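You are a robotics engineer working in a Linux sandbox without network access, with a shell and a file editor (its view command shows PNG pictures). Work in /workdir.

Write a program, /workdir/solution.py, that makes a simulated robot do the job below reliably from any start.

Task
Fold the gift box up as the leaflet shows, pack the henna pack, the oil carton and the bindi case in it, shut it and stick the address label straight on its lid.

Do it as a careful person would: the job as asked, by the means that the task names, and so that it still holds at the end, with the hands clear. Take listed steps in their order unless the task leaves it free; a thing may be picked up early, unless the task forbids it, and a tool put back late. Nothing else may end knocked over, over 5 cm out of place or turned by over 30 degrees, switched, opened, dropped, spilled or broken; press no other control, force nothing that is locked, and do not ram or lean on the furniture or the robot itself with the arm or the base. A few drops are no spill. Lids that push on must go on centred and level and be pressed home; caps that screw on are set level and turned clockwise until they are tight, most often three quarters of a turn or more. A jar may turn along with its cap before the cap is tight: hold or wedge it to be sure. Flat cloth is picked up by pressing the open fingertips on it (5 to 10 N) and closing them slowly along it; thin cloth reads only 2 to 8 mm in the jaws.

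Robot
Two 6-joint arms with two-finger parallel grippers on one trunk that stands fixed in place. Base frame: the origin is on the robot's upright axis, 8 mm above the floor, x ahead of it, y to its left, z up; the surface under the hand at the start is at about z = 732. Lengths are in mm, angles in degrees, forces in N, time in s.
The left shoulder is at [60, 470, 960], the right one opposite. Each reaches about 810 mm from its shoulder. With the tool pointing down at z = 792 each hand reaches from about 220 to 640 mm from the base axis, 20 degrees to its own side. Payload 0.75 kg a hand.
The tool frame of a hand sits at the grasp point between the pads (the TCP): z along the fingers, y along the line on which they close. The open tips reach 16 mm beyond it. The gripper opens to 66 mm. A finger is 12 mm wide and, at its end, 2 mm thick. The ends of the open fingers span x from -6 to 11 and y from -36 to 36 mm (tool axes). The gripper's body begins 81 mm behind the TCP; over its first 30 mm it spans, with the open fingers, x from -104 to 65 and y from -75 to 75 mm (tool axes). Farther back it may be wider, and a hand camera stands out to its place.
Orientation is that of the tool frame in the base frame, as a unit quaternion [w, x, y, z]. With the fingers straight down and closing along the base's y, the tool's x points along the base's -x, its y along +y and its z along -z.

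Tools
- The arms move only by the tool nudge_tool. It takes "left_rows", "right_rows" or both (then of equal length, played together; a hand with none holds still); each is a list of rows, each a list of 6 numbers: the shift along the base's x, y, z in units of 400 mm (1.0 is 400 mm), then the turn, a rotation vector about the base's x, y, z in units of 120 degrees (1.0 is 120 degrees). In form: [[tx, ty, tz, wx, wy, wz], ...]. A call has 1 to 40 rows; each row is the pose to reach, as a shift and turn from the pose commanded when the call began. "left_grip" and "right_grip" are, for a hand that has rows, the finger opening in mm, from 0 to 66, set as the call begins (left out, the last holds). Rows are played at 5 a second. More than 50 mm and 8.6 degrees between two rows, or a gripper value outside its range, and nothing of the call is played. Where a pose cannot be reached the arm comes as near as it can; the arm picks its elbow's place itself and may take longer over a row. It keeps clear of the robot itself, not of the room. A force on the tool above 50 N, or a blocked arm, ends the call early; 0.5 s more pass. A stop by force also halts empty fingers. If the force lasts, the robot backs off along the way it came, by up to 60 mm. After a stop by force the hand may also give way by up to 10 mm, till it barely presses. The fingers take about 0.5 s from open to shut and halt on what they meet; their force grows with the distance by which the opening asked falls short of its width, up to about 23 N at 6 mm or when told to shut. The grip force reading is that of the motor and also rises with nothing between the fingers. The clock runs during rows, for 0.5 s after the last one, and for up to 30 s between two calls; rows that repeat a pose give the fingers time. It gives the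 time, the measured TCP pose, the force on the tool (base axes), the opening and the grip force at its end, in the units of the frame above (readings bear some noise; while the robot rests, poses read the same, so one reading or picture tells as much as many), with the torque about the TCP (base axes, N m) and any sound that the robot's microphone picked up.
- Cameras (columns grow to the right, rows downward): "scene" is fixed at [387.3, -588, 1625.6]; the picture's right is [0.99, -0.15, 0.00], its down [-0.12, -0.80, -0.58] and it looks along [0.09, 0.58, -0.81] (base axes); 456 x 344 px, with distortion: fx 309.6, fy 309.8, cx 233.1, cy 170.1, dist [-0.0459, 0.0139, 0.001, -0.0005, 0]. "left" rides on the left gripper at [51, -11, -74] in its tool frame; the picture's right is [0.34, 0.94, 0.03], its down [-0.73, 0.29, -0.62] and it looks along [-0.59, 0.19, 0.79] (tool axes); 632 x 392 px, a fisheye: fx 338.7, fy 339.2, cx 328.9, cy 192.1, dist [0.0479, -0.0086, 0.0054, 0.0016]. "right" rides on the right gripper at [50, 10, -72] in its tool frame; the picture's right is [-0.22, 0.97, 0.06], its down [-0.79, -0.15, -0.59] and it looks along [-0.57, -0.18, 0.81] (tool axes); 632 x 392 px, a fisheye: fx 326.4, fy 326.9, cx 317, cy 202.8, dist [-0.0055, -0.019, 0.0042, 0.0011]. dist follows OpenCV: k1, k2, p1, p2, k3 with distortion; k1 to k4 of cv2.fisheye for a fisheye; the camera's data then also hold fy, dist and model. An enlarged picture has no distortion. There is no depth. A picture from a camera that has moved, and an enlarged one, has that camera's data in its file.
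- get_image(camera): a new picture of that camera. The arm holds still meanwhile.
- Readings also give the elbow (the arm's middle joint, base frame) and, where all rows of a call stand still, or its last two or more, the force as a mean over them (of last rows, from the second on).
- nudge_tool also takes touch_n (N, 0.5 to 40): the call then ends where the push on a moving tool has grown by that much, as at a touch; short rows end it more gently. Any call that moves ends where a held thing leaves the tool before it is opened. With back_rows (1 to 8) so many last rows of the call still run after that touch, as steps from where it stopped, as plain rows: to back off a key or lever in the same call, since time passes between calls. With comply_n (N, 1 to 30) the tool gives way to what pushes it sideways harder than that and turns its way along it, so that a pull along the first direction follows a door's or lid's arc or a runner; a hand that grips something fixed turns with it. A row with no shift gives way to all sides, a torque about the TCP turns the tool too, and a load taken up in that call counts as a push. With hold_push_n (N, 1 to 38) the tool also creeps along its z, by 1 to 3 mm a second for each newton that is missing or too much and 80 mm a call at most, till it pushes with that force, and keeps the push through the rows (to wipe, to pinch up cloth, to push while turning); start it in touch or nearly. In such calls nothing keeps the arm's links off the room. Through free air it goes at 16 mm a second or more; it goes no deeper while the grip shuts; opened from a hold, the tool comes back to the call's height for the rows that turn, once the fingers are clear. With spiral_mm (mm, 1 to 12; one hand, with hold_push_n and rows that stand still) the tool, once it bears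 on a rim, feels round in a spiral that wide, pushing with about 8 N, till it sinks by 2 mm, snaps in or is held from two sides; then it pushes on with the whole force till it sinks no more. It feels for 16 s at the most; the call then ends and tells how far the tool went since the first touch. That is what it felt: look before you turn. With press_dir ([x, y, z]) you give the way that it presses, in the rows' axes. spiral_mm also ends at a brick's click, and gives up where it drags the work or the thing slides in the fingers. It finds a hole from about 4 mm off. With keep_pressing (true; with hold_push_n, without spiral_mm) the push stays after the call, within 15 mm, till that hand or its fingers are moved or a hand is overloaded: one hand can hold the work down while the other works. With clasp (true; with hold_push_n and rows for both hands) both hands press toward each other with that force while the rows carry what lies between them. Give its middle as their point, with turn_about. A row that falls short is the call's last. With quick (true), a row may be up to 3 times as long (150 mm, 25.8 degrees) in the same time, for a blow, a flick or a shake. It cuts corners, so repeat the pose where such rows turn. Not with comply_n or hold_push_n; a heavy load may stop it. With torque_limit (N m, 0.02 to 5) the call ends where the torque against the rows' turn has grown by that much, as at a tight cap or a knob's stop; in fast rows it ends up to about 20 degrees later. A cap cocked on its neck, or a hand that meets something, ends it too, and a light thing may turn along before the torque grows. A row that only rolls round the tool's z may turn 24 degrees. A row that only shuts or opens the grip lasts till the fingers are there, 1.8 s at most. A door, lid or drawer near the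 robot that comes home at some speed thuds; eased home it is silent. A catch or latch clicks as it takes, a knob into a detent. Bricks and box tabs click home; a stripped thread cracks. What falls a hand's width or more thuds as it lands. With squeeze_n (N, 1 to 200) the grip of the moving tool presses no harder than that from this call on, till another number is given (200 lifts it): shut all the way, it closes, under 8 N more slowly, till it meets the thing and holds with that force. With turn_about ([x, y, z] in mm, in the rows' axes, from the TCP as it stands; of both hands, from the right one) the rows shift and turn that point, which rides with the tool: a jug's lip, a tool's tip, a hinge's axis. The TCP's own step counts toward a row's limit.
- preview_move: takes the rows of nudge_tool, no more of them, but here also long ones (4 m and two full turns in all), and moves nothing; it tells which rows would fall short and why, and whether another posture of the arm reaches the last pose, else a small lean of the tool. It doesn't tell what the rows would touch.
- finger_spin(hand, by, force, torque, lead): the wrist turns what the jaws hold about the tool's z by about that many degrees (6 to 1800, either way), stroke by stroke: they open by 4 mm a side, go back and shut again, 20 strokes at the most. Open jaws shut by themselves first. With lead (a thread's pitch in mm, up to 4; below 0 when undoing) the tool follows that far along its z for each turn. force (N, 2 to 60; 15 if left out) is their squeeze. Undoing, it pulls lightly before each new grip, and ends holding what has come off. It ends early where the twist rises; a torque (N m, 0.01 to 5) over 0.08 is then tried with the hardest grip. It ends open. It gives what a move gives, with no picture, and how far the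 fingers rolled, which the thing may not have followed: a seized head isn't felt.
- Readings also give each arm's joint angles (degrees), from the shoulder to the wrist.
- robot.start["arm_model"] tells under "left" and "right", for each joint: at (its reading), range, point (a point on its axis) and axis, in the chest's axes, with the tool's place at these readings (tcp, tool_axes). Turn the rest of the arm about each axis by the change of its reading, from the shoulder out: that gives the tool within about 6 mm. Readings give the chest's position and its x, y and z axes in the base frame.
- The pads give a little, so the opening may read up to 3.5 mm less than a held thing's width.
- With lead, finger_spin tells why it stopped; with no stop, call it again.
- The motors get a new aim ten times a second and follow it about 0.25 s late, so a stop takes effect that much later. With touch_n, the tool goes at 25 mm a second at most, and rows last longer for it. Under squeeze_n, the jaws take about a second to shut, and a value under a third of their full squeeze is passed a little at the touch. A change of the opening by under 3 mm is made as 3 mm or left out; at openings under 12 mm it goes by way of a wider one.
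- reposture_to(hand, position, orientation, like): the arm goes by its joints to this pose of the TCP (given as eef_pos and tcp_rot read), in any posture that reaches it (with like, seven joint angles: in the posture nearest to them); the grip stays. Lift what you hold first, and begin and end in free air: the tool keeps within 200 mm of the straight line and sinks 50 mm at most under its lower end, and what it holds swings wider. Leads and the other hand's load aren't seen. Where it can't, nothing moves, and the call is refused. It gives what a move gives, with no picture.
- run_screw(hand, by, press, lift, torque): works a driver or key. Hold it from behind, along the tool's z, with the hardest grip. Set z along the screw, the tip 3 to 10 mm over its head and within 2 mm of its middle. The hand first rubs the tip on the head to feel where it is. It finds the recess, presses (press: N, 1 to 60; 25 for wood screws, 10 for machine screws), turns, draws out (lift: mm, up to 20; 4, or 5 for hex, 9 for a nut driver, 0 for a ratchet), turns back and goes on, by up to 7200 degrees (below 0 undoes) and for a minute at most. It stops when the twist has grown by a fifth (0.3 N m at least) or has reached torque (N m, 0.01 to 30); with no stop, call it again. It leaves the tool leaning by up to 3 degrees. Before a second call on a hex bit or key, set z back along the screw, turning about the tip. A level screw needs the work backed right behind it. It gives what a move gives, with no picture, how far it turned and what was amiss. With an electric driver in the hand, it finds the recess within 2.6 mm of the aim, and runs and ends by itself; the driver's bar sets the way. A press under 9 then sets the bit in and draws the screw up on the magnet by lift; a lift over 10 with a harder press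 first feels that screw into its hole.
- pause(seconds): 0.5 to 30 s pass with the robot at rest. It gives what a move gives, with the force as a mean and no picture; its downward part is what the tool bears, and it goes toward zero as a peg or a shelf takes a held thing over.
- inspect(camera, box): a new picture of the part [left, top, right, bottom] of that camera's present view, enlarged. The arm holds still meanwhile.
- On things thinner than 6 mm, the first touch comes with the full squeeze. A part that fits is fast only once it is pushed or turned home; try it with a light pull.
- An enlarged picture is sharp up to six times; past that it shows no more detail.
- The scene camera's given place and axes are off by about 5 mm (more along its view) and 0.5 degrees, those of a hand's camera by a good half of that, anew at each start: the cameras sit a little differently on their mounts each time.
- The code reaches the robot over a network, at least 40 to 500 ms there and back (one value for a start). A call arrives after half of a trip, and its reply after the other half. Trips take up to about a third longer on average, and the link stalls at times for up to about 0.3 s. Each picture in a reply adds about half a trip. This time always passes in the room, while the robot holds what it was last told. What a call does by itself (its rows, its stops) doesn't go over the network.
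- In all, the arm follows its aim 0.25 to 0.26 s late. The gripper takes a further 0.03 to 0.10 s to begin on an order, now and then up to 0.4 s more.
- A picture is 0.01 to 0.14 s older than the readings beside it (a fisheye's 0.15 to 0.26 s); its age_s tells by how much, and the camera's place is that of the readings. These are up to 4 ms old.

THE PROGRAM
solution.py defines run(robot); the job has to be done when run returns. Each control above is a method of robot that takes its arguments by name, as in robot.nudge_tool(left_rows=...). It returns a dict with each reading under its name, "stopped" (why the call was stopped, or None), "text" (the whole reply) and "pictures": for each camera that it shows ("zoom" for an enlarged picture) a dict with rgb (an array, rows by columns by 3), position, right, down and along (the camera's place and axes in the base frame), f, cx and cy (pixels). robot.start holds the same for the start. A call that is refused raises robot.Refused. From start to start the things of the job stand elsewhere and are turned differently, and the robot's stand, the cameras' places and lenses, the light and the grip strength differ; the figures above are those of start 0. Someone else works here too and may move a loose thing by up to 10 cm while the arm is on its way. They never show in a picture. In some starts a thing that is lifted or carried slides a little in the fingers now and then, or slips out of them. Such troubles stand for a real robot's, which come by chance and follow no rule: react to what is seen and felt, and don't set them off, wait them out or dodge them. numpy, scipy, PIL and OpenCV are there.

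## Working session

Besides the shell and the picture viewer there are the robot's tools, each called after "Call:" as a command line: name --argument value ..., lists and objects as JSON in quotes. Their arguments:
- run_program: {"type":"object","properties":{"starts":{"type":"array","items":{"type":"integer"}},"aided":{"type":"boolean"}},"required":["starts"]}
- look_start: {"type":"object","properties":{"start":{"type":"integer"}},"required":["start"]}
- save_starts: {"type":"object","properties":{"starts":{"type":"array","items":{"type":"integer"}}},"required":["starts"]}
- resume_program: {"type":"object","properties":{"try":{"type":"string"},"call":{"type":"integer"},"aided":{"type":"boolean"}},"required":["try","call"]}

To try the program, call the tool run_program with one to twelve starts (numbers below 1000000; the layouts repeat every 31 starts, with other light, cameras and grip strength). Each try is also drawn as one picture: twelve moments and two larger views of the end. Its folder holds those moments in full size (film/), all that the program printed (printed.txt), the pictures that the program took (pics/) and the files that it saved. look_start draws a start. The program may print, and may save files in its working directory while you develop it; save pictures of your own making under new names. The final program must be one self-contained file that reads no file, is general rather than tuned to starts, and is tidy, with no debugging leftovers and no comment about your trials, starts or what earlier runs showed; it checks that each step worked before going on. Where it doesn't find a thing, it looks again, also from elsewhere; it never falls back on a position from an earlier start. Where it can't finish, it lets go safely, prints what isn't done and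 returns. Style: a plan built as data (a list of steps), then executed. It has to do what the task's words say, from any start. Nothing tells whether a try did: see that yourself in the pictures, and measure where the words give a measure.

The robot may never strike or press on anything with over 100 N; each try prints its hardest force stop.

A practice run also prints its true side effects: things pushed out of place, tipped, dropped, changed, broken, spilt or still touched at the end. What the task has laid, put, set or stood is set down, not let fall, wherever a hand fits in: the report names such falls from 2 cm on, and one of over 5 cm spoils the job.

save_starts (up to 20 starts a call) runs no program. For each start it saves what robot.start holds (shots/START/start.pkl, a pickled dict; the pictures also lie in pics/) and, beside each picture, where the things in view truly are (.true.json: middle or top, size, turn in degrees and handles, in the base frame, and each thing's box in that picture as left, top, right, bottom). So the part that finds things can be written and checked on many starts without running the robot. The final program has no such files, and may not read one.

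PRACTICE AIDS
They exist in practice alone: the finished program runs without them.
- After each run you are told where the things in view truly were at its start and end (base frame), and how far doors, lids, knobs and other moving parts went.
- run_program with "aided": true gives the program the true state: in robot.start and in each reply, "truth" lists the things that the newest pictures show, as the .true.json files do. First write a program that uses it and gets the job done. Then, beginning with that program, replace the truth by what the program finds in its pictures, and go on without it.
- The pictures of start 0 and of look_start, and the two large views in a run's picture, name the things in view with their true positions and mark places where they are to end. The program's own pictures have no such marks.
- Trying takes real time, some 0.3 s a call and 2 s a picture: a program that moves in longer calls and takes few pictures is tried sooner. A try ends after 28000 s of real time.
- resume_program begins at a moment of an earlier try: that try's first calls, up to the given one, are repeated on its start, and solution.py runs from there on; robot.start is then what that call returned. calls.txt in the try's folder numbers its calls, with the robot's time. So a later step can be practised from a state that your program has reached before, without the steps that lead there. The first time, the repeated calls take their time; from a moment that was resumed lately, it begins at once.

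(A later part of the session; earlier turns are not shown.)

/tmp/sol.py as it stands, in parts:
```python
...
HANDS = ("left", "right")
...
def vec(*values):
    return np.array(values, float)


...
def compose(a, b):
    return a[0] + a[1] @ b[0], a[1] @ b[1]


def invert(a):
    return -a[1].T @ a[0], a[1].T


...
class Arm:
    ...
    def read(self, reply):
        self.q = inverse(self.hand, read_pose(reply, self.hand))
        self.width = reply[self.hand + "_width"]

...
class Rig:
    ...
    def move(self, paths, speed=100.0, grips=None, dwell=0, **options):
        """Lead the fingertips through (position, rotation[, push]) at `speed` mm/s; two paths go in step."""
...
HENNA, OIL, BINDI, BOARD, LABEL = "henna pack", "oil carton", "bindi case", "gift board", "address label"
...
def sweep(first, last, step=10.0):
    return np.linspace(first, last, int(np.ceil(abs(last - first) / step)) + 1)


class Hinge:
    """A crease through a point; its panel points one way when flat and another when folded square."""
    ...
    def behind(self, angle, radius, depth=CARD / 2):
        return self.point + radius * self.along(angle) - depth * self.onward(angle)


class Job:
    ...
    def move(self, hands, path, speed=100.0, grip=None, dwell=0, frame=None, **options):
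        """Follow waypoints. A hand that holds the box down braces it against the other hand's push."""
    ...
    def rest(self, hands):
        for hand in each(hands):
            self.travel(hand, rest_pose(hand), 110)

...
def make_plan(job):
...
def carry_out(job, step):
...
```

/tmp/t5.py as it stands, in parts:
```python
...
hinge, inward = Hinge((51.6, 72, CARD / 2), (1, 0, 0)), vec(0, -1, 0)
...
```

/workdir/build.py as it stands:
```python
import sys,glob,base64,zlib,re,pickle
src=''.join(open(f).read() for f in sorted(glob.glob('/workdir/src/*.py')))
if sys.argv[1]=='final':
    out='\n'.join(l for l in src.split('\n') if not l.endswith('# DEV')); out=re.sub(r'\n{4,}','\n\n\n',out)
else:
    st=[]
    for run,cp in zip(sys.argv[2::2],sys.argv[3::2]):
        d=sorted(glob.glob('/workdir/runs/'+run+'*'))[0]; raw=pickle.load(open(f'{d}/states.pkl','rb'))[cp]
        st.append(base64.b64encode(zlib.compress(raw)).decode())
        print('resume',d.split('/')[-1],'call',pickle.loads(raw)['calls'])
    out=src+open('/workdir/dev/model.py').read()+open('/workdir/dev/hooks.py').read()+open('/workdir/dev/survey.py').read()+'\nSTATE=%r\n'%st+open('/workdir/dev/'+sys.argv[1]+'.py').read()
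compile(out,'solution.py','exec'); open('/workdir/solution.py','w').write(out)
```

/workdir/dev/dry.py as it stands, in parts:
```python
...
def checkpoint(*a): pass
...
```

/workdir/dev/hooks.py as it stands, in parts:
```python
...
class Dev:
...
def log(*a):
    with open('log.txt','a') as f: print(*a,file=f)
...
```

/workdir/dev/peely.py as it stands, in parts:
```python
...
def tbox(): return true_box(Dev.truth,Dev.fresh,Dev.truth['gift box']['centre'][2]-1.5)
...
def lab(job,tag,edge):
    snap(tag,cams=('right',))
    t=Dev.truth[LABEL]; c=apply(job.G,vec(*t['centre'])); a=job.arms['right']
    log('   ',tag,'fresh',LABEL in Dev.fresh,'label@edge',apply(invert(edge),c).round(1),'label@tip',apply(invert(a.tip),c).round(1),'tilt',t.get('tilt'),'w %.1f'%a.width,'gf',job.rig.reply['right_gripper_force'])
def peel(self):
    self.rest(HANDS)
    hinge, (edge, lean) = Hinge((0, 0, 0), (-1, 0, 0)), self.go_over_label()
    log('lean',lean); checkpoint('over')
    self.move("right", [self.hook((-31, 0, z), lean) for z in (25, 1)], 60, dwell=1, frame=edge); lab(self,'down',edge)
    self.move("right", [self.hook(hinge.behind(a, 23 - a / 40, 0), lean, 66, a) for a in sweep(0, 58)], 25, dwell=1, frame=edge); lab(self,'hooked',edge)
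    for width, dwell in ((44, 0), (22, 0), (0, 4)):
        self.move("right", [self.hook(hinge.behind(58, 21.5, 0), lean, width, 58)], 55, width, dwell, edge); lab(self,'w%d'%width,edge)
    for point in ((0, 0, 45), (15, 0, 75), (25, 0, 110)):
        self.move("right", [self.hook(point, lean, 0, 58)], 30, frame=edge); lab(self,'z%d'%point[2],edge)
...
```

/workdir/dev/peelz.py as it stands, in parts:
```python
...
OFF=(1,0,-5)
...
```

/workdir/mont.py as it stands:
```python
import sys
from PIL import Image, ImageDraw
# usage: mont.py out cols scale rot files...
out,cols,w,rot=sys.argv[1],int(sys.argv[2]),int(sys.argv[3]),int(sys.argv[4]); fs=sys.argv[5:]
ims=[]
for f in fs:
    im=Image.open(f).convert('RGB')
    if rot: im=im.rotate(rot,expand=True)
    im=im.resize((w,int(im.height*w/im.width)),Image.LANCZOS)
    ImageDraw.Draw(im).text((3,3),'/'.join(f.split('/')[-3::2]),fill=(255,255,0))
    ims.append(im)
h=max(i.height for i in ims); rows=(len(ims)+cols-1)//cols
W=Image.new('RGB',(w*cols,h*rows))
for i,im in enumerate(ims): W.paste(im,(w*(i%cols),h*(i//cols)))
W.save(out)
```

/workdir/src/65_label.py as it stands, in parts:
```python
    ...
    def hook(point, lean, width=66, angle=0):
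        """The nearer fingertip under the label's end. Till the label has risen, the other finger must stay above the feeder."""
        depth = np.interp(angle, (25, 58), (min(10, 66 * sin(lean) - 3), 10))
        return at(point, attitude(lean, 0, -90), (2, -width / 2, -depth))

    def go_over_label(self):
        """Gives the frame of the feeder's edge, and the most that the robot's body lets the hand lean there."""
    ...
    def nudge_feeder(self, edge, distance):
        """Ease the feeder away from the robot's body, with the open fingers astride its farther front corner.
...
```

Call:
resume_program --try "146_start194" --call 67 --aided true

```text
start 194: the program ran to its end; ended at 140 s after 10 calls; force stops 0; side effects: bk label is still touched; picture: runs/148_start194/film.png
truly, at the start (base frame, mm): gift box middle [335.0, 2.0, 751.0], turned -88.0 degrees; henna pack middle [397.0, 277.0, 766.0], turned -52.0 degrees; gift box inside top [339.0, 2.0, 752.0], turned -88.0 degrees; oil carton middle [489.0, 335.0, 768.0], turned 27.0 degrees; bindi case middle [554.0, 380.0, 765.0], turned 37.0 degrees; address label middle [341.0, -351.0, 825.0], turned -93.0 degrees; gift box back wall middle [413.0, 4.0, 751.0], turned to -0.0 degrees (shut 90.0, open 0.0); gift box right outer wall middle [339.0, -113.0, 751.0], turned to -0.0 degrees (shut 90.0, open 0.0); gift box front wall middle [257.0, -1.0, 751.0], turned to 0.0 degrees (shut 90.0, open 0.0); gift box right back ear middle [415.0, -103.0, 751.0], turned to 0.0 degrees (shut 90.0, open 0.0); gift box right wall top middle [340.0, -143.0, 751.0], turned to -0.0 degrees (shut 90.0, open 0.0); gift box right front ear middle [262.0, -108.0, 751.0], turned to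 -0.0 degrees (shut 90.0, open 0.0); gift box right inner wall middle [341.0, -172.0, 751.0], turned to -0.0 degrees (shut 90.0, open 0.0); gift box lid middle [489.0, 7.0, 751.0], turned to -0.0 degrees (shut 90.0, open 0.0); gift box left outer wall middle [331.0, 117.0, 751.0], turned to -0.0 degrees (shut 90.0, open 0.0); gift box left back ear middle [408.0, 111.0, 751.0], turned to 0.0 degrees (shut 90.0, open 0.0)
truly, at the end (base frame, mm): gift box middle [335.0, 2.0, 751.0], turned -88.0 degrees; henna pack middle [397.0, 277.0, 766.0], turned -52.0 degrees; gift box inside top [339.0, 2.0, 752.0], turned -88.0 degrees; oil carton middle [489.0, 335.0, 768.0], turned 27.0 degrees; bindi case middle [554.0, 380.0, 765.0], turned 37.0 degrees; address label middle [361.0, -351.0, 903.0], turned -93.0 degrees; label feeder middle [385.0, -353.0, 787.0], turned -93.0 degrees; gift box right inner wall middle [341.0, -172.0, 751.0], turned to -0.0 degrees (shut 90.0, open 0.0); gift box right wall top middle [340.0, -143.0, 751.0], turned to -0.0 degrees (shut 90.0, open 0.0); gift box right outer wall middle [339.0, -113.0, 751.0], turned to -0.0 degrees (shut 90.0, open 0.0); gift box right back ear middle [415.0, -103.0, 751.0], turned to 0.0 degrees (shut 90.0, open 0.0); gift board middle [484.0, 343.0, 753.0], turned 132.0 degrees; gift box right front ear middle [262.0, -108.0, 751.0], turned to -0.0 degrees (shut 90.0, open 0.0); gift box left inner wall middle [330.0, 175.0, 751.0], turned to -0.0 degrees (shut 90.0, open 0.0); gift box right lid wing middle [493.0, -90.0, 751.0], turned to 0.0 degrees (shut 90.0, open 0.0); gift box left wall top middle [331.0, 146.0, 751.0], turned to -0.0 degrees (shut 90.0, open 0.0)
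truly, parts that move: gift box back wall turns from 90 (shut) to 0 (open) degrees: -0 at the start, -0 to -0 on the way, -0 at the end; gift box right outer wall turns from 90 (shut) to 0 (open) degrees: -0 at the start, -0 to -0 on the way, -0 at the end; gift box front wall turns from 90 (shut) to 0 (open) degrees: 0 at the start, 0 to 0 on the way, 0 at the end; gift box right back ear turns from 90 (shut) to 0 (open) degrees: 0 at the start, 0 to 0 on the way, 0 at the end; gift box right wall top turns from 90 (shut) to 0 (open) degrees: -0 at the start, -0 to -0 on the way, -0 at the end; gift box right front ear turns from 90 (shut) to 0 (open) degrees: -0 at the start, -0 to -0 on the way, -0 at the end; gift box right inner wall turns from 90 (shut) to 0 (open) degrees: -0 at the start, -0 to -0 on the way, -0 at the end; gift box lid turns from 90 (shut) to 0 (open) degrees: -0 at the start, -0 to -0 on the way, -0 at the end
```

```bash
cd /workdir && cat > nx.sh <<'E'
d=$(ls -d runs/1[4-9]* | tail -1); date; grep -v "snap\|checkpoint\|END" $d/log.txt | cut -c1-130; sed -i "s/^OFF=.*/OFF=$1/" dev/peelz.py; python3 build.py peelz ${2:-146_start194} over
E
sh nx.sh "(6.5,0,0)"
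```

```text
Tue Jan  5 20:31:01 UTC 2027
OFF (1, 0, -5)
#68 R [-14 -348 72] e[-2.3 -0.5 -2.6] F[1 -1 3] w66 | box[335,2,751] y2 t0 
    down fresh True label@edge [13.4 -1.8 -1.2] label@tip [  3.1 -12.5  -3.5] tilt 0 w 65.9 gf 0.1
#70 R [5 -350 89] e[-0.1 0.7 2 ] F[-3 0 -1] w66 |  
    hooked fresh True label@edge [19.4 -1.5  9.8] label@tip [4.2 5.4 2.9] tilt 0 w 65.9 gf 0.1
#72 R [-5 -349 86] e[-0.2 0.5 0.6] F[3 1 -1] w44 |  
#73 R [-16 -348 83] e[-0.7 0.1 0.9] F[4 1 -1] w22 |  
#74 R [-27 -347 80] e[0.2 -0 1.7] F[3 1 0] w0 |  
    w0 fresh True label@edge [15.4 -1.7  9.8] label@tip [  3.7 -23.4   1.6] tilt 11 w 0.3 gf 21.3
#76 R [10 -350 172] e[-0.5 0.9 1.5] F[-0 1 -3] w0 |  
    up fresh True label@edge [33.4 -0.6 76.8] label@tip [ 3.5  0.2 20.7] tilt 76 w 0.3 gf 21.1
resume 146_start194 call 67
```

Call:
resume_program --try "146_start194" --call 67 --aided true

```text
start 194: the program ran to its end; ended at 139 s after 10 calls; force stops 0; side effects: none; picture: runs/149_start194/film.png
truly, at the start (base frame, mm): gift box middle [335.0, 2.0, 751.0], turned -88.0 degrees; henna pack middle [397.0, 277.0, 766.0], turned -52.0 degrees; gift box inside top [339.0, 2.0, 752.0], turned -88.0 degrees; oil carton middle [489.0, 335.0, 768.0], turned 27.0 degrees; bindi case middle [554.0, 380.0, 765.0], turned 37.0 degrees; address label middle [341.0, -351.0, 825.0], turned -93.0 degrees; gift box back wall middle [413.0, 4.0, 751.0], turned to -0.0 degrees (shut 90.0, open 0.0); gift box right outer wall middle [339.0, -113.0, 751.0], turned to -0.0 degrees (shut 90.0, open 0.0); gift box front wall middle [257.0, -1.0, 751.0], turned to 0.0 degrees (shut 90.0, open 0.0); gift box right back ear middle [415.0, -103.0, 751.0], turned to 0.0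 degrees (shut 90.0, open 0.0); gift box right wall top middle [340.0, -143.0, 751.0], turned to -0.0 degrees (shut 90.0, open 0.0); gift box right front ear middle [262.0, -108.0, 751.0], turned to -0.0 degrees (shut 90.0, open 0.0); gift box right inner wall middle [341.0, -172.0, 751.0], turned to -0.0 degrees (shut 90.0, open 0.0); gift box lid middle [489.0, 7.0, 751.0], turned to -0.0 degrees (shut 90.0, open 0.0); gift box left outer wall middle [331.0, 117.0, 751.0], turned to -0.0 degrees (shut 90.0, open 0.0); gift box left back ear middle [408.0, 111.0, 751.0], turned to 0.0 degrees (shut 90.0, open 0.0)
truly, at the end (base frame, mm): gift box middle [335.0, 2.0, 751.0], turned -88.0 degrees; henna pack middle [397.0, 277.0, 766.0], turned -52.0 degrees; gift box inside top [339.0, 2.0, 752.0], turned -88.0 degrees; oil carton middle [489.0, 335.0, 768.0], turned 27.0 degrees; bindi case middle [554.0, 380.0, 765.0], turned 37.0 degrees; address label middle [388.0, -355.0, 825.0], turned -93.0 degrees; label feeder middle [385.0, -353.0, 787.0], turned -93.0 degrees; gift box right inner wall middle [341.0, -172.0, 751.0], turned to -0.0 degrees (shut 90.0, open 0.0); gift box right wall top middle [340.0, -143.0, 751.0], turned to -0.0 degrees (shut 90.0, open 0.0); gift box right outer wall middle [339.0, -113.0, 751.0], turned to -0.0 degrees (shut 90.0, open 0.0); gift board middle [484.0, 343.0, 753.0], turned 132.0 degrees; gift box right back ear middle [415.0, -103.0, 751.0], turned to 0.0 degrees (shut 90.0, open 0.0); gift box right front ear middle [262.0, -108.0, 751.0], turned to -0.0 degrees (shut 90.0, open 0.0); gift box left inner wall middle [330.0, 175.0, 751.0], turned to -0.0 degrees (shut 90.0, open 0.0); gift box right lid wing middle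 [493.0, -90.0, 751.0], turned to 0.0 degrees (shut 90.0, open 0.0); gift box left wall top middle [331.0, 146.0, 751.0], turned to -0.0 degrees (shut 90.0, open 0.0)
truly, parts that move: gift box back wall turns from 90 (shut) to 0 (open) degrees: -0 at the start, -0 to -0 on the way, -0 at the end; gift box right outer wall turns from 90 (shut) to 0 (open) degrees: -0 at the start, -0 to -0 on the way, -0 at the end; gift box front wall turns from 90 (shut) to 0 (open) degrees: 0 at the start, 0 to 0 on the way, 0 at the end; gift box right back ear turns from 90 (shut) to 0 (open) degrees: 0 at the start, 0 to 0 on the way, 0 at the end; gift box right wall top turns from 90 (shut) to 0 (open) degrees: -0 at the start, -0 to -0 on the way, -0 at the end; gift box right front ear turns from 90 (shut) to 0 (open) degrees: -0 at the start, -0 to -0 on the way, -0 at the end; gift box right inner wall turns from 90 (shut) to 0 (open) degrees: -0 at the start, -0 to -0 on the way, -0 at the end; gift box lid turns from 90 (shut) to 0 (open) degrees: -0 at the start, -0 to -0 on the way, -0 at the end
```

```bash
cd /workdir && sh nx.sh "(-5,0,0)"
```

```text
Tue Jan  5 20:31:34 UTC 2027
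OFF (6.5, 0, 0)
#68 R [-9 -349 77] e[-2.5 -0.7 -3.5] F[1 -0 3] w66 | box[335,2,751] y2 t0 
    down fresh True label@edge [13.4 -1.8 -1.2] label@tip [ 2.9 -6.3 -0.9] tilt 0 w 65.9 gf 0.1
#70 R [11 -350 94] e[-0.5 1.3 2 ] F[-4 0 0] w66 |  
    hooked fresh True label@edge [28.5 -1.9 10.8] label@tip [5.2 2.7 7.9] tilt 18 w 65.9 gf 0.1
#72 R [0 -349 91] e[0.7 0.2 0.8] F[3 1 -1] w44 |  
#73 R [-10 -349 88] e[-0.7 0.4 1.5] F[4 2 -0] w22 |  
#74 R [-21 -348 85] e[0.2 0.8 2.1] F[3 1 -2] w0 |  
    w0 fresh True label@edge [60.6 -3.  -1.2] label@tip [  6.  -57.4  28.1] tilt 0 w 0.0 gf 16.8
#76 R [15 -351 177] e[-0.4 0.9 1 ] F[0 1 -3] w0 |  
    up fresh True label@edge [60.6 -3.  -1.2] label@tip [  6.1   0.6 106. ] tilt 0 w 0.0 gf 16.6
resume 146_start194 call 67
```

Call:
resume_program --try "146_start194" --call 67 --aided true

```text
start 194: the program ran to its end; ended at 140 s after 10 calls; force stops 0; side effects: none; picture: runs/150_start194/film.png
truly, at the start (base frame, mm): gift box middle [335.0, 2.0, 751.0], turned -88.0 degrees; henna pack middle [397.0, 277.0, 766.0], turned -52.0 degrees; gift box inside top [339.0, 2.0, 752.0], turned -88.0 degrees; oil carton middle [489.0, 335.0, 768.0], turned 27.0 degrees; bindi case middle [554.0, 380.0, 765.0], turned 37.0 degrees; address label middle [341.0, -351.0, 825.0], turned -93.0 degrees; gift box back wall middle [413.0, 4.0, 751.0], turned to -0.0 degrees (shut 90.0, open 0.0); gift box right outer wall middle [339.0, -113.0, 751.0], turned to -0.0 degrees (shut 90.0, open 0.0); gift box front wall middle [257.0, -1.0, 751.0], turned to 0.0 degrees (shut 90.0, open 0.0); gift box right back ear middle [415.0, -103.0, 751.0], turned to 0.0 degrees (shut 90.0, open 0.0); gift box right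 wall top middle [340.0, -143.0, 751.0], turned to -0.0 degrees (shut 90.0, open 0.0); gift box right front ear middle [262.0, -108.0, 751.0], turned to -0.0 degrees (shut 90.0, open 0.0); gift box right inner wall middle [341.0, -172.0, 751.0], turned to -0.0 degrees (shut 90.0, open 0.0); gift box lid middle [489.0, 7.0, 751.0], turned to -0.0 degrees (shut 90.0, open 0.0); gift box left outer wall middle [331.0, 117.0, 751.0], turned to -0.0 degrees (shut 90.0, open 0.0); gift box left back ear middle [408.0, 111.0, 751.0], turned to 0.0 degrees (shut 90.0, open 0.0)
truly, at the end (base frame, mm): gift box middle [335.0, 2.0, 751.0], turned -88.0 degrees; henna pack middle [397.0, 277.0, 766.0], turned -52.0 degrees; gift box inside top [339.0, 2.0, 752.0], turned -88.0 degrees; oil carton middle [489.0, 335.0, 768.0], turned 27.0 degrees; bindi case middle [554.0, 380.0, 765.0], turned 37.0 degrees; address label middle [341.0, -351.0, 824.0], turned -93.0 degrees; label feeder middle [385.0, -353.0, 787.0], turned -93.0 degrees; gift box right inner wall middle [341.0, -172.0, 751.0], turned to -0.0 degrees (shut 90.0, open 0.0); gift box right wall top middle [340.0, -143.0, 751.0], turned to -0.0 degrees (shut 90.0, open 0.0); gift box right outer wall middle [339.0, -113.0, 751.0], turned to -0.0 degrees (shut 90.0, open 0.0); gift board middle [484.0, 343.0, 753.0], turned 132.0 degrees; gift box right front ear middle [262.0, -108.0, 751.0], turned to -0.0 degrees (shut 90.0, open 0.0); gift box right back ear middle [415.0, -103.0, 751.0], turned to 0.0 degrees (shut 90.0, open 0.0); gift box left inner wall middle [330.0, 175.0, 751.0], turned to -0.0 degrees (shut 90.0, open 0.0); gift box right lid wing middle [493.0, -90.0, 751.0], turned to 0.0 degrees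 (shut 90.0, open 0.0); gift box left wall top middle [331.0, 146.0, 751.0], turned to -0.0 degrees (shut 90.0, open 0.0)
truly, parts that move: gift box back wall turns from 90 (shut) to 0 (open) degrees: -0 at the start, -0 to -0 on the way, -0 at the end; gift box right outer wall turns from 90 (shut) to 0 (open) degrees: -0 at the start, -0 to -0 on the way, -0 at the end; gift box front wall turns from 90 (shut) to 0 (open) degrees: 0 at the start, 0 to 0 on the way, 0 at the end; gift box right back ear turns from 90 (shut) to 0 (open) degrees: 0 at the start, 0 to 0 on the way, 0 at the end; gift box right wall top turns from 90 (shut) to 0 (open) degrees: -0 at the start, -0 to -0 on the way, -0 at the end; gift box right front ear turns from 90 (shut) to 0 (open) degrees: -0 at the start, -0 to -0 on the way, -0 at the end; gift box right inner wall turns from 90 (shut) to 0 (open) degrees: -0 at the start, -0 to -0 on the way, -0 at the end; gift box lid turns from 90 (shut) to 0 (open) degrees: -0 at the start, -0 to -0 on the way, -0 at the end
```

```bash
cd /workdir && sh nx.sh "(2,0,0)"; python3 mont.py /tmp/m.png 4 470 0 runs/147*/s0*.png runs/148*/s0*.png runs/149*/s0*.png runs/150*/s0*.png
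```

```text
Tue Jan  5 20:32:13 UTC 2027
OFF (-5, 0, 0)
#68 R [-20 -348 77] e[-2.5 -0.4 -2.8] F[1 -0 3] w66 | box[335,2,751] y2 t0 
    down fresh True label@edge [13.4 -1.8 -1.2] label@tip [  3.3 -17.2   2.7] tilt 0 w 65.9 gf 0.1
#70 R [-1 -349 94] e[0.5 0.8 2.3] F[-4 -0 -0] w66 |  
    hooked fresh True label@edge [13.4 -1.8 -2.2] label@tip [ 4.7 10.6 19.5] tilt 0 w 65.9 gf 0.1
#72 R [-11 -348 91] e[0.2 -0.8 1.3] F[3 1 -1] w44 |  
#73 R [-22 -347 88] e[-0.4 0.3 1.6] F[4 2 -1] w22 |  
#74 R [-33 -346 85] e[-0 -0.3 1.8] F[3 1 -1] w0 |  
    w0 fresh True label@edge [13.4 -1.8 -2.2] label@tip [  3.5 -23.   19.3] tilt 0 w 0.0 gf 16.8
#76 R [4 -350 177] e[0 1.1 1.7] F[0 1 -3] w0 |  
    up fresh True label@edge [13.4 -1.8 -2.2] label@tip [ 5.2 36.2 98.1] tilt 0 w 0.0 gf 16.6
resume 146_start194 call 67
```

View /tmp/m.png

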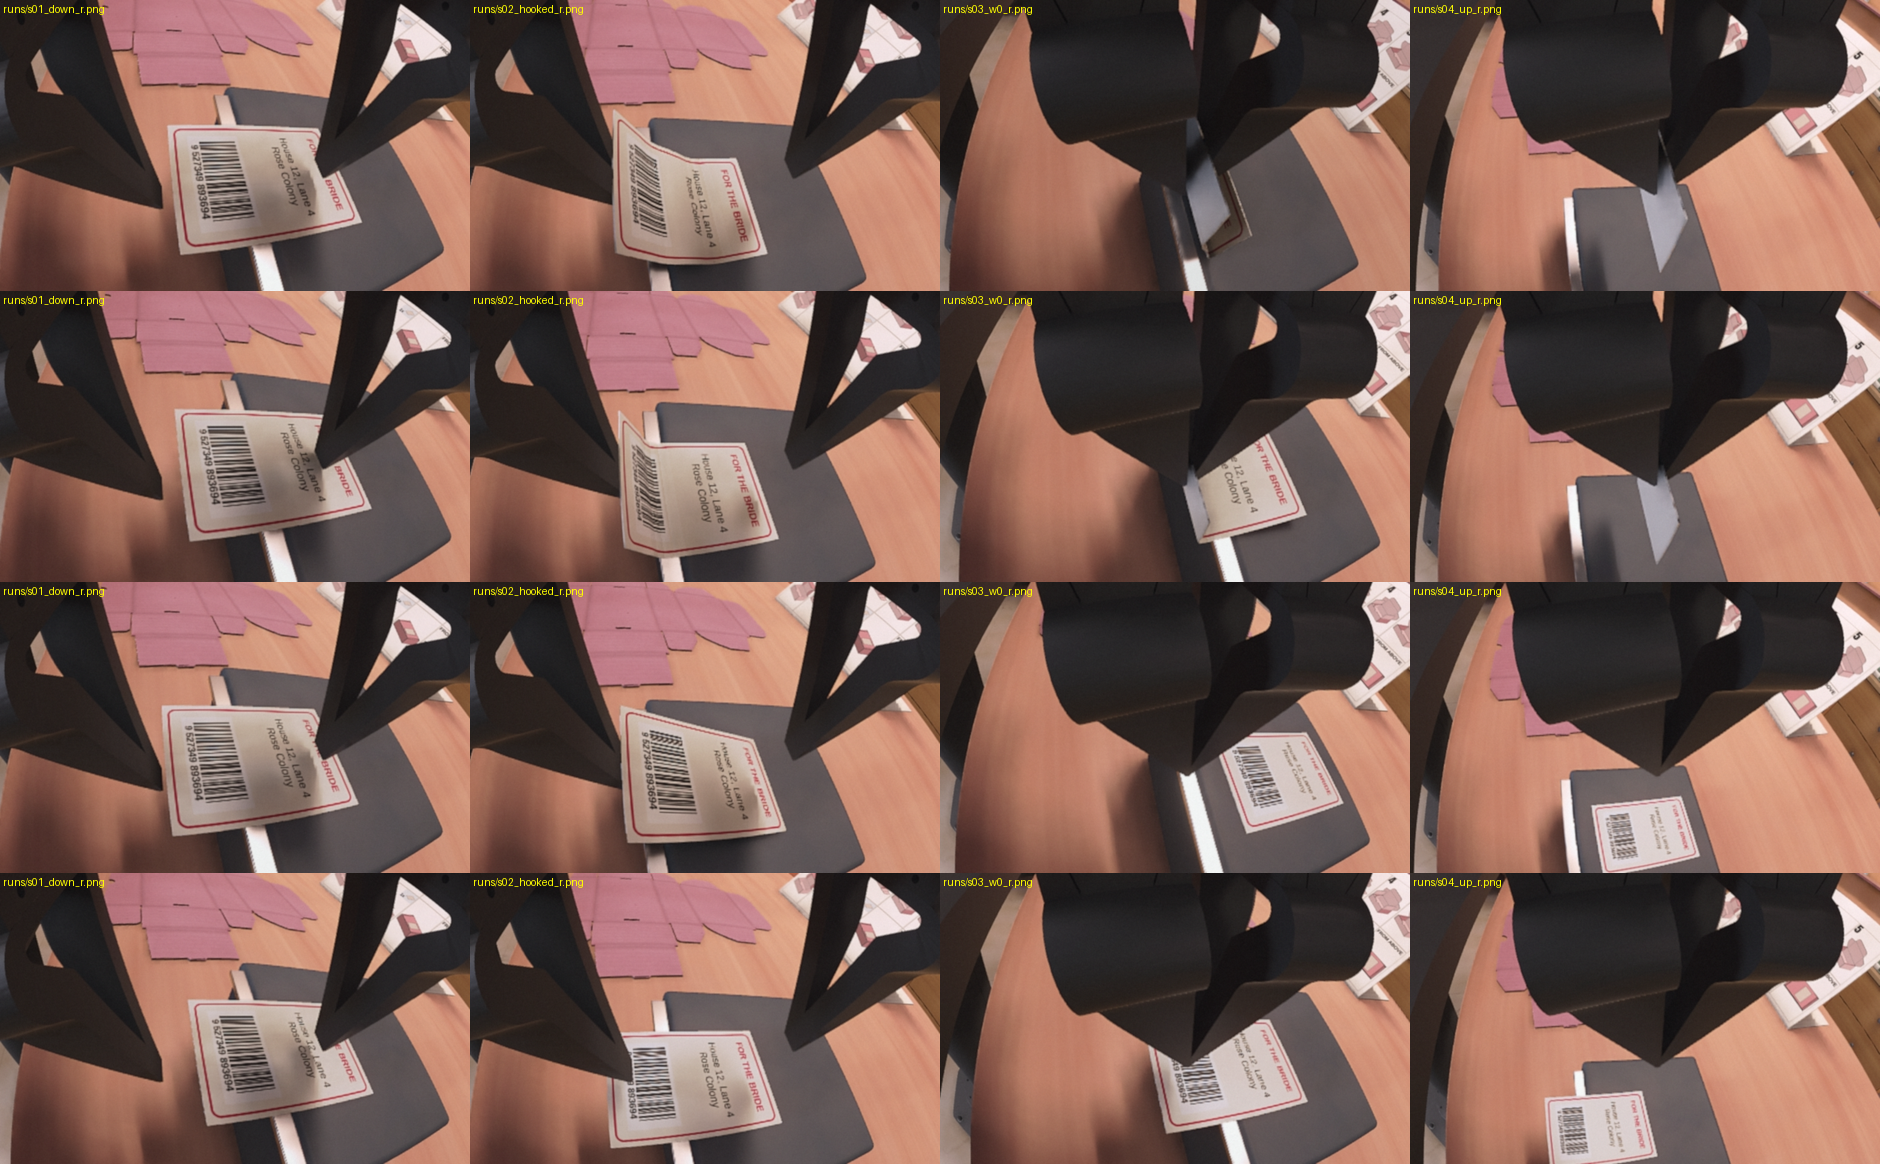

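```bash
cd /workdir; ls -d runs/1[4-9]* | tail -6; grep ^OFF dev/peelz.py; grep -n "def find" -A42 src/52_look*
```

```text
runs/146_start194
runs/146_start195
runs/147_start194
runs/148_start194
runs/149_start194
runs/150_start194
OFF=(2,0,0)
59:    def find(self, name):
60-        hand = "right" if name == LABEL else "left"
61-        for place in self.likely_places(hand, name):
62-            views, score = [], 0
63-            for view in itertools.islice(self.look_round(hand, place, 300 if name == BOARD else 210), 3):
64-                views.append(view)
65-                if len(views) > 1:
66-                    score, block = match_block(views, name, self.box[0][2], place)
67-                if score > 0.85:
68-                    break
69-            if score > (0.43 if name == BOARD else 0.55):
70-                self.things[name] = block
71-                return block
72-        raise Failed(f"the {name} is nowhere to be seen")
73-
74-    def survey(self, expected, in_front=None):
75-        """Learn the box's place and its panels' angles from both sides and from the front; gives the pictures."""
76-        ranges = {name: (0, 92 if name == "lid" else 110) if name in expected else (angle - 10, angle + 10)
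77-                  for name, angle in self.angles.items()
78-                  if name in expected or (name in ("front", "back", "lid") and self.angles["back"] > 30)}
79-        angles = dict(self.angles, **expected)
80-        for hand in sorted(HANDS, key=lambda hand: -self.where(hand)[2]):
81-            self.stand_by(hand)
82-        self.rig.move({hand: [arm.goal] for hand, arm in self.arms.items()}, grips=dict.fromkeys(HANDS, 66), dwell=1)
83-        views = [self.rig.look(hand) for hand in HANDS]
84-        for hand in sorted(HANDS, key=lambda hand: hand != (in_front or self.near)):
85-            self.hover(hand, (-60, 45, 150), attitude(18, 5, -25), dwell=1)
86-            views.append(self.rig.look(hand))
87-            self.stand_by(hand)
88-            guess = self.box if len(views) == 3 else search_box(views, blend(self.last_seen, self.box, 0.5), angles)
89-            box, seen = track_box(views, guess, angles, ranges)
90-            evidence = agreement(views, box, seen)
91-            log('  survey', len(views), '%.0f of %d' % (evidence.sum(), np.count_nonzero(evidence)))  # DEV
92-            if evidence.sum() > (0.35 if len(views) == 3 else 0.05) * np.count_nonzero(evidence):
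93-                self.box, self.last_seen, self.angles = box, box, seen
94-                return views
95-        raise Failed("the box does not look as it should")
96-
97-    def stands(self, expected, slack):
98-        """Whether panels are seen at the angles expected."""
99-        self.survey(expected)
100-        return all(abs(self.angles[name] - angle) <= slack for name, angle in expected.items())
```

```bash
cd /workdir && python3 - <<'E'
s=open('dev/peely.py').read()
i=s.index('def peel(self):')
s=s[:i]+'''OFF=[(x,-2,0) for x in (-5,-3.5,-2,0,2,4,6,8,10)]
def experiment(job):
    self=job; Dev.quiet=True; lean=15
    edge=compose(self.things[LABEL].pose,(vec(-15,0,0),np.eye(3))); hinge=Hinge((0, 0, 0), (-1, 0, 0))
    for x0,x1,z0 in OFF:
        self.move("right", [self.hook((-33+min(x0,0), 0, z+z0), lean) for z in (25, 1)], 60, dwell=1, frame=edge)
        self.move("right", [self.hook(hinge.behind(a, 23 - a / 40, 0)+(x0+(x1-x0)*a/58,0,z0), lean, 66, a) for a in sweep(0, 58)], 25, dwell=1, frame=edge); lab(self,'%g_%g_%g'%(x0,x1,z0),edge)
        self.move("right", [self.hook((-36, 0, 18), lean)], 40, frame=edge)
'''
open('dev/peelw.py','w').write(s)
E
cat > nw.sh <<'E'
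d=$(ls -d runs/1[4-9]* | tail -1); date; grep -v "snap\|checkpoint\|END" $d/log.txt | sed 's/fresh True//; s/ w 6.*//' | cut -c1-130; sed -i "s/^OFF=.*/OFF=$1/" dev/peelw.py; python3 build.py peelw ${2:-146_start194} over
E
python3 build.py peelw 146_start194 over
```

```text
resume 146_start194 call 67
```

Call:
resume_program --try "146_start194" --call 67 --aided true

```text
start 194: the program ran to its end; ended at 182 s after 36 calls; force stops 0; side effects: none; picture: runs/151_start194/film.png
truly, at the start (base frame, mm): gift box middle [335.0, 2.0, 751.0], turned -88.0 degrees; henna pack middle [397.0, 277.0, 766.0], turned -52.0 degrees; gift box inside top [339.0, 2.0, 752.0], turned -88.0 degrees; oil carton middle [489.0, 335.0, 768.0], turned 27.0 degrees; bindi case middle [554.0, 380.0, 765.0], turned 37.0 degrees; address label middle [341.0, -351.0, 825.0], turned -93.0 degrees; gift box back wall middle [413.0, 4.0, 751.0], turned to -0.0 degrees (shut 90.0, open 0.0); gift box right outer wall middle [339.0, -113.0, 751.0], turned to -0.0 degrees (shut 90.0, open 0.0); gift box front wall middle [257.0, -1.0, 751.0], turned to 0.0 degrees (shut 90.0, open 0.0); gift box right back ear middle [415.0, -103.0, 751.0], turned to 0.0 degrees (shut 90.0, open 0.0); gift box right wall top middle [340.0, -143.0, 751.0], turned to -0.0 degrees (shut 90.0, open 0.0); gift box right front ear middle [262.0, -108.0, 751.0], turned to -0.0 degrees (shut 90.0, open 0.0); gift box right inner wall middle [341.0, -172.0, 751.0], turned to -0.0 degrees (shut 90.0, open 0.0); gift box lid middle [489.0, 7.0, 751.0], turned to -0.0 degrees (shut 90.0, open 0.0); gift box left outer wall middle [331.0, 117.0, 751.0], turned to -0.0 degrees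 (shut 90.0, open 0.0); gift box left back ear middle [408.0, 111.0, 751.0], turned to 0.0 degrees (shut 90.0, open 0.0)
truly, at the end (base frame, mm): gift box middle [335.0, 2.0, 751.0], turned -88.0 degrees; henna pack middle [397.0, 277.0, 766.0], turned -52.0 degrees; gift box inside top [339.0, 2.0, 752.0], turned -88.0 degrees; oil carton middle [489.0, 335.0, 768.0], turned 27.0 degrees; bindi case middle [554.0, 380.0, 765.0], turned 37.0 degrees; address label middle [341.0, -351.0, 824.0], turned -93.0 degrees; label feeder middle [385.0, -353.0, 787.0], turned -93.0 degrees; gift box right inner wall middle [341.0, -172.0, 751.0], turned to -0.0 degrees (shut 90.0, open 0.0); gift box right wall top middle [340.0, -143.0, 751.0], turned to -0.0 degrees (shut 90.0, open 0.0); gift box right outer wall middle [339.0, -113.0, 751.0], turned to -0.0 degrees (shut 90.0, open 0.0); gift box right front ear middle [262.0, -108.0, 751.0], turned to -0.0 degrees (shut 90.0, open 0.0); gift box right back ear middle [415.0, -103.0, 751.0], turned to 0.0 degrees (shut 90.0, open 0.0); gift board middle [484.0, 343.0, 753.0], turned 132.0 degrees; gift box right lid wing middle [493.0, -90.0, 751.0], turned to 0.0 degrees (shut 90.0, open 0.0); gift box left inner wall middle [330.0, 175.0, 751.0], turned to -0.0 degrees (shut 90.0, open 0.0); gift box left wall top middle [331.0, 146.0, 751.0], turned to -0.0 degrees (shut 90.0, open 0.0)
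truly, parts that move: gift box back wall turns from 90 (shut) to 0 (open) degrees: -0 at the start, -0 to -0 on the way, -0 at the end; gift box right outer wall turns from 90 (shut) to 0 (open) degrees: -0 at the start, -0 to -0 on the way, -0 at the end; gift box front wall turns from 90 (shut) to 0 (open) degrees: 0 at the start, 0 to 0 on the way, 0 at the end; gift box right back ear turns from 90 (shut) to 0 (open) degrees: 0 at the start, 0 to 0 on the way, 0 at the end; gift box right wall top turns from 90 (shut) to 0 (open) degrees: -0 at the start, -0 to -0 on the way, -0 at the end; gift box right front ear turns from 90 (shut) to 0 (open) degrees: -0 at the start, -0 to -0 on the way, -0 at the end; gift box right inner wall turns from 90 (shut) to 0 (open) degrees: -0 at the start, -0 to -0 on the way, -0 at the end; gift box lid turns from 90 (shut) to 0 (open) degrees: -0 at the start, -0 to -0 on the way, -0 at the end
```

```bash
cd /workdir && sh nw.sh "[(0,x,0) for x in (-8,-6,-4,-2,0,2,4,6,8)]"
```

```text
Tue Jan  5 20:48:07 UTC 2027
    -5_-2_0  label@edge [17.4 -1.6  8.8] label@tip [3.7 4.2 6.1] tilt 0
    -3.5_-2_0  label@edge [18.4 -1.5  8.8] label@tip [4.5 4.6 7.9] tilt 0
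    -2_-2_0  label@edge [19.4 -1.5  9.8] label@tip [4.3 4.2 8. ] tilt 0
    0_-2_0  label@edge [18.4 -1.5  9.8] label@tip [4.9 4.9 7.6] tilt 0
    2_-2_0  label@edge [18.4 -1.5  8.8] label@tip [4.7 4.7 8.4] tilt 0
    4_-2_0  label@edge [18.4 -1.5 10.8] label@tip [4.5 5.2 6.8] tilt 48
    6_-2_0  label@edge [17.4 -1.6 11.8] label@tip [4.4 5.3 6. ] tilt 24
    8_-2_0  label@edge [17.4 -1.6 11.8] label@tip [4.7 5.3 5.6] tilt 25
    10_-2_0  label@edge [17.4 -1.6 12.8] label@tip [5.  5.5 4.5] tilt 29
resume 146_start194 call 67
```

Call:
resume_program --try "146_start194" --call 67 --aided true

```text
start 194: the program ran to its end; ended at 182 s after 36 calls; force stops 0; side effects: none; picture: runs/152_start194/film.png
truly, at the start (base frame, mm): gift box middle [335.0, 2.0, 751.0], turned -88.0 degrees; henna pack middle [397.0, 277.0, 766.0], turned -52.0 degrees; gift box inside top [339.0, 2.0, 752.0], turned -88.0 degrees; oil carton middle [489.0, 335.0, 768.0], turned 27.0 degrees; bindi case middle [554.0, 380.0, 765.0], turned 37.0 degrees; address label middle [341.0, -351.0, 825.0], turned -93.0 degrees; gift box back wall middle [413.0, 4.0, 751.0], turned to -0.0 degrees (shut 90.0, open 0.0); gift box right outer wall middle [339.0, -113.0, 751.0], turned to -0.0 degrees (shut 90.0, open 0.0); gift box front wall middle [257.0, -1.0, 751.0], turned to 0.0 degrees (shut 90.0, open 0.0); gift box right back ear middle [415.0, -103.0, 751.0], turned to 0.0 degrees (shut 90.0, open 0.0); gift box right wall top middle [340.0, -143.0, 751.0], turned to -0.0 degrees (shut 90.0, open 0.0); gift box right front ear middle [262.0, -108.0, 751.0], turned to -0.0 degrees (shut 90.0, open 0.0); gift box right inner wall middle [341.0, -172.0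, 751.0], turned to -0.0 degrees (shut 90.0, open 0.0); gift box lid middle [489.0, 7.0, 751.0], turned to -0.0 degrees (shut 90.0, open 0.0); gift box left outer wall middle [331.0, 117.0, 751.0], turned to -0.0 degrees (shut 90.0, open 0.0); gift box left back ear middle [408.0, 111.0, 751.0], turned to 0.0 degrees (shut 90.0, open 0.0)
truly, at the end (base frame, mm): gift box middle [335.0, 2.0, 751.0], turned -88.0 degrees; henna pack middle [397.0, 277.0, 766.0], turned -52.0 degrees; gift box inside top [339.0, 2.0, 752.0], turned -88.0 degrees; oil carton middle [489.0, 335.0, 768.0], turned 27.0 degrees; bindi case middle [554.0, 380.0, 765.0], turned 37.0 degrees; address label middle [341.0, -351.0, 825.0], turned -93.0 degrees; label feeder middle [385.0, -353.0, 787.0], turned -93.0 degrees; gift box right inner wall middle [341.0, -172.0, 751.0], turned to -0.0 degrees (shut 90.0, open 0.0); gift box right wall top middle [340.0, -143.0, 751.0], turned to -0.0 degrees (shut 90.0, open 0.0); gift box right outer wall middle [339.0, -113.0, 751.0], turned to -0.0 degrees (shut 90.0, open 0.0); gift box right front ear middle [262.0, -108.0, 751.0], turned to -0.0 degrees (shut 90.0, open 0.0); gift box right back ear middle [415.0, -103.0, 751.0], turned to 0.0 degrees (shut 90.0, open 0.0); gift board middle [484.0, 343.0, 753.0], turned 132.0 degrees; gift box right lid wing middle [493.0, -90.0, 751.0], turned to 0.0 degrees (shut 90.0, open 0.0); gift box left inner wall middle [330.0, 175.0, 751.0], turned to -0.0 degrees (shut 90.0, open 0.0); gift box left wall top middle [331.0, 146.0, 751.0], turned to -0.0 degrees (shut 90.0, open 0.0)
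truly, parts that move: gift box back wall turns from 90 (shut) to 0 (open) degrees: -0 at the start, -0 to -0 on the way, -0 at the end; gift box right outer wall turns from 90 (shut) to 0 (open) degrees: -0 at the start, -0 to -0 on the way, -0 at the end; gift box front wall turns from 90 (shut) to 0 (open) degrees: 0 at the start, 0 to 0 on the way, 0 at the end; gift box right back ear turns from 90 (shut) to 0 (open) degrees: 0 at the start, 0 to 0 on the way, 0 at the end; gift box right wall top turns from 90 (shut) to 0 (open) degrees: -0 at the start, -0 to -0 on the way, -0 at the end; gift box right front ear turns from 90 (shut) to 0 (open) degrees: -0 at the start, -0 to -0 on the way, -0 at the end; gift box right inner wall turns from 90 (shut) to 0 (open) degrees: -0 at the start, -0 to -0 on the way, -0 at the end; gift box lid turns from 90 (shut) to 0 (open) degrees: -0 at the start, -0 to -0 on the way, -0 at the end
```

```bash
cd /workdir && sh nw.sh "[(0,x,0) for x in (-8,-6,-4,-2,0,2,4,6,8)]"; python3 mont.py /tmp/m.png 6 310 0 runs/151*/s0*.png runs/152*/s0*.png
```

```text
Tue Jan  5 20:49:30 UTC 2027
    0_-8_0  label@edge [16.4 -1.7  7.8] label@tip [ 5.2  2.3 10.9] tilt 0
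    0_-6_0  label@edge [17.4 -1.6  8.8] label@tip [ 5.2  3.1 10.1] tilt 0
    0_-4_0  label@edge [18.4 -1.5  8.8] label@tip [5.  3.8 9.3] tilt 0
    0_-2_0  label@edge [19.4 -1.5  9.8] label@tip [4.8 4.4 8. ] tilt 0
    0_0_0  label@edge [19.4 -1.5  9.8] label@tip [5.  6.2 7.8] tilt 0
    0_2_0  label@edge [20.4 -1.4  9.8] label@tip [4.1 7.  5.8] tilt 0
    0_4_0  label@edge [20.4 -1.4 10.8] label@tip [3.6 7.2 3. ] tilt 0
    0_6_0  label@edge [21.4 -1.4 10.8] label@tip [3.9 8.5 2.3] tilt 0
    0_8_0  label@edge [22.4 -1.3 10.8] label@tip [4.2 8.1 2.3] tilt 0
resume 146_start194 call 67
```

View /tmp/m.png

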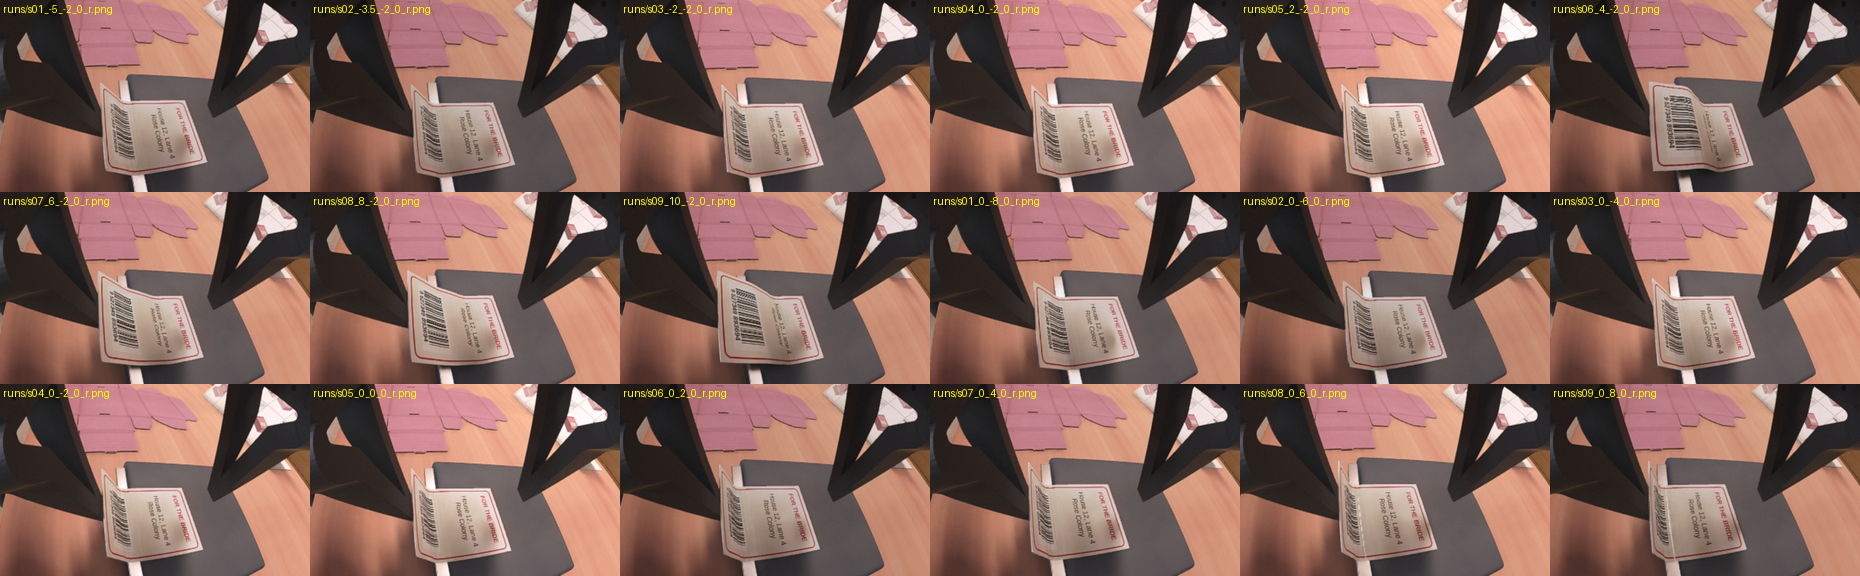

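```bash
cd /workdir && python3 - <<'E'
s=open('dev/peely.py').read()
i=s.index('def peel(self):')
s=s[:i]+'''OFF=[(x,1,0) for x in (-10,-8,-6,-4,-2,0,2,4,6)]
def experiment(job):
    self=job
    Dev.quiet=True; plan=make_plan(job); carry_out(job,plan[0]); job.G=compose(job.box,invert(tbox()[0])); carry_out(job,plan[2])
    self.rest(HANDS)
    hinge, (edge, lean) = Hinge((0, 0, 0), (-1, 0, 0)), self.go_over_label()
    if lean < 9:
        self.nudge_feeder(edge, self.feeder_leeway)
        edge, lean = self.go_over_label()
    log('lean',lean); checkpoint('over')
    for x0,x1,z0 in OFF:
        self.move("right", [self.hook((min(-31,x0-25), 0, z+z0), lean) for z in (25, 1)], 60, dwell=1, frame=edge)
        self.move("right", [self.hook(hinge.behind(a, 23 - a / 40, 0)+(x0+(x1-x0)*a/58,0,z0), lean, 66, a) for a in sweep(0, 58)], 25, dwell=1, frame=edge); lab(self,'%g_%g_%g'%(x0,x1,z0),edge)
        self.move("right", [self.hook((-31, 0, 18), lean), self.hook((-20, 0, 45), 9)], 40, frame=edge)
'''
open('dev/peelv.py','w').write(s)
E
python3 build.py peelv
```

```text
(no output)
```

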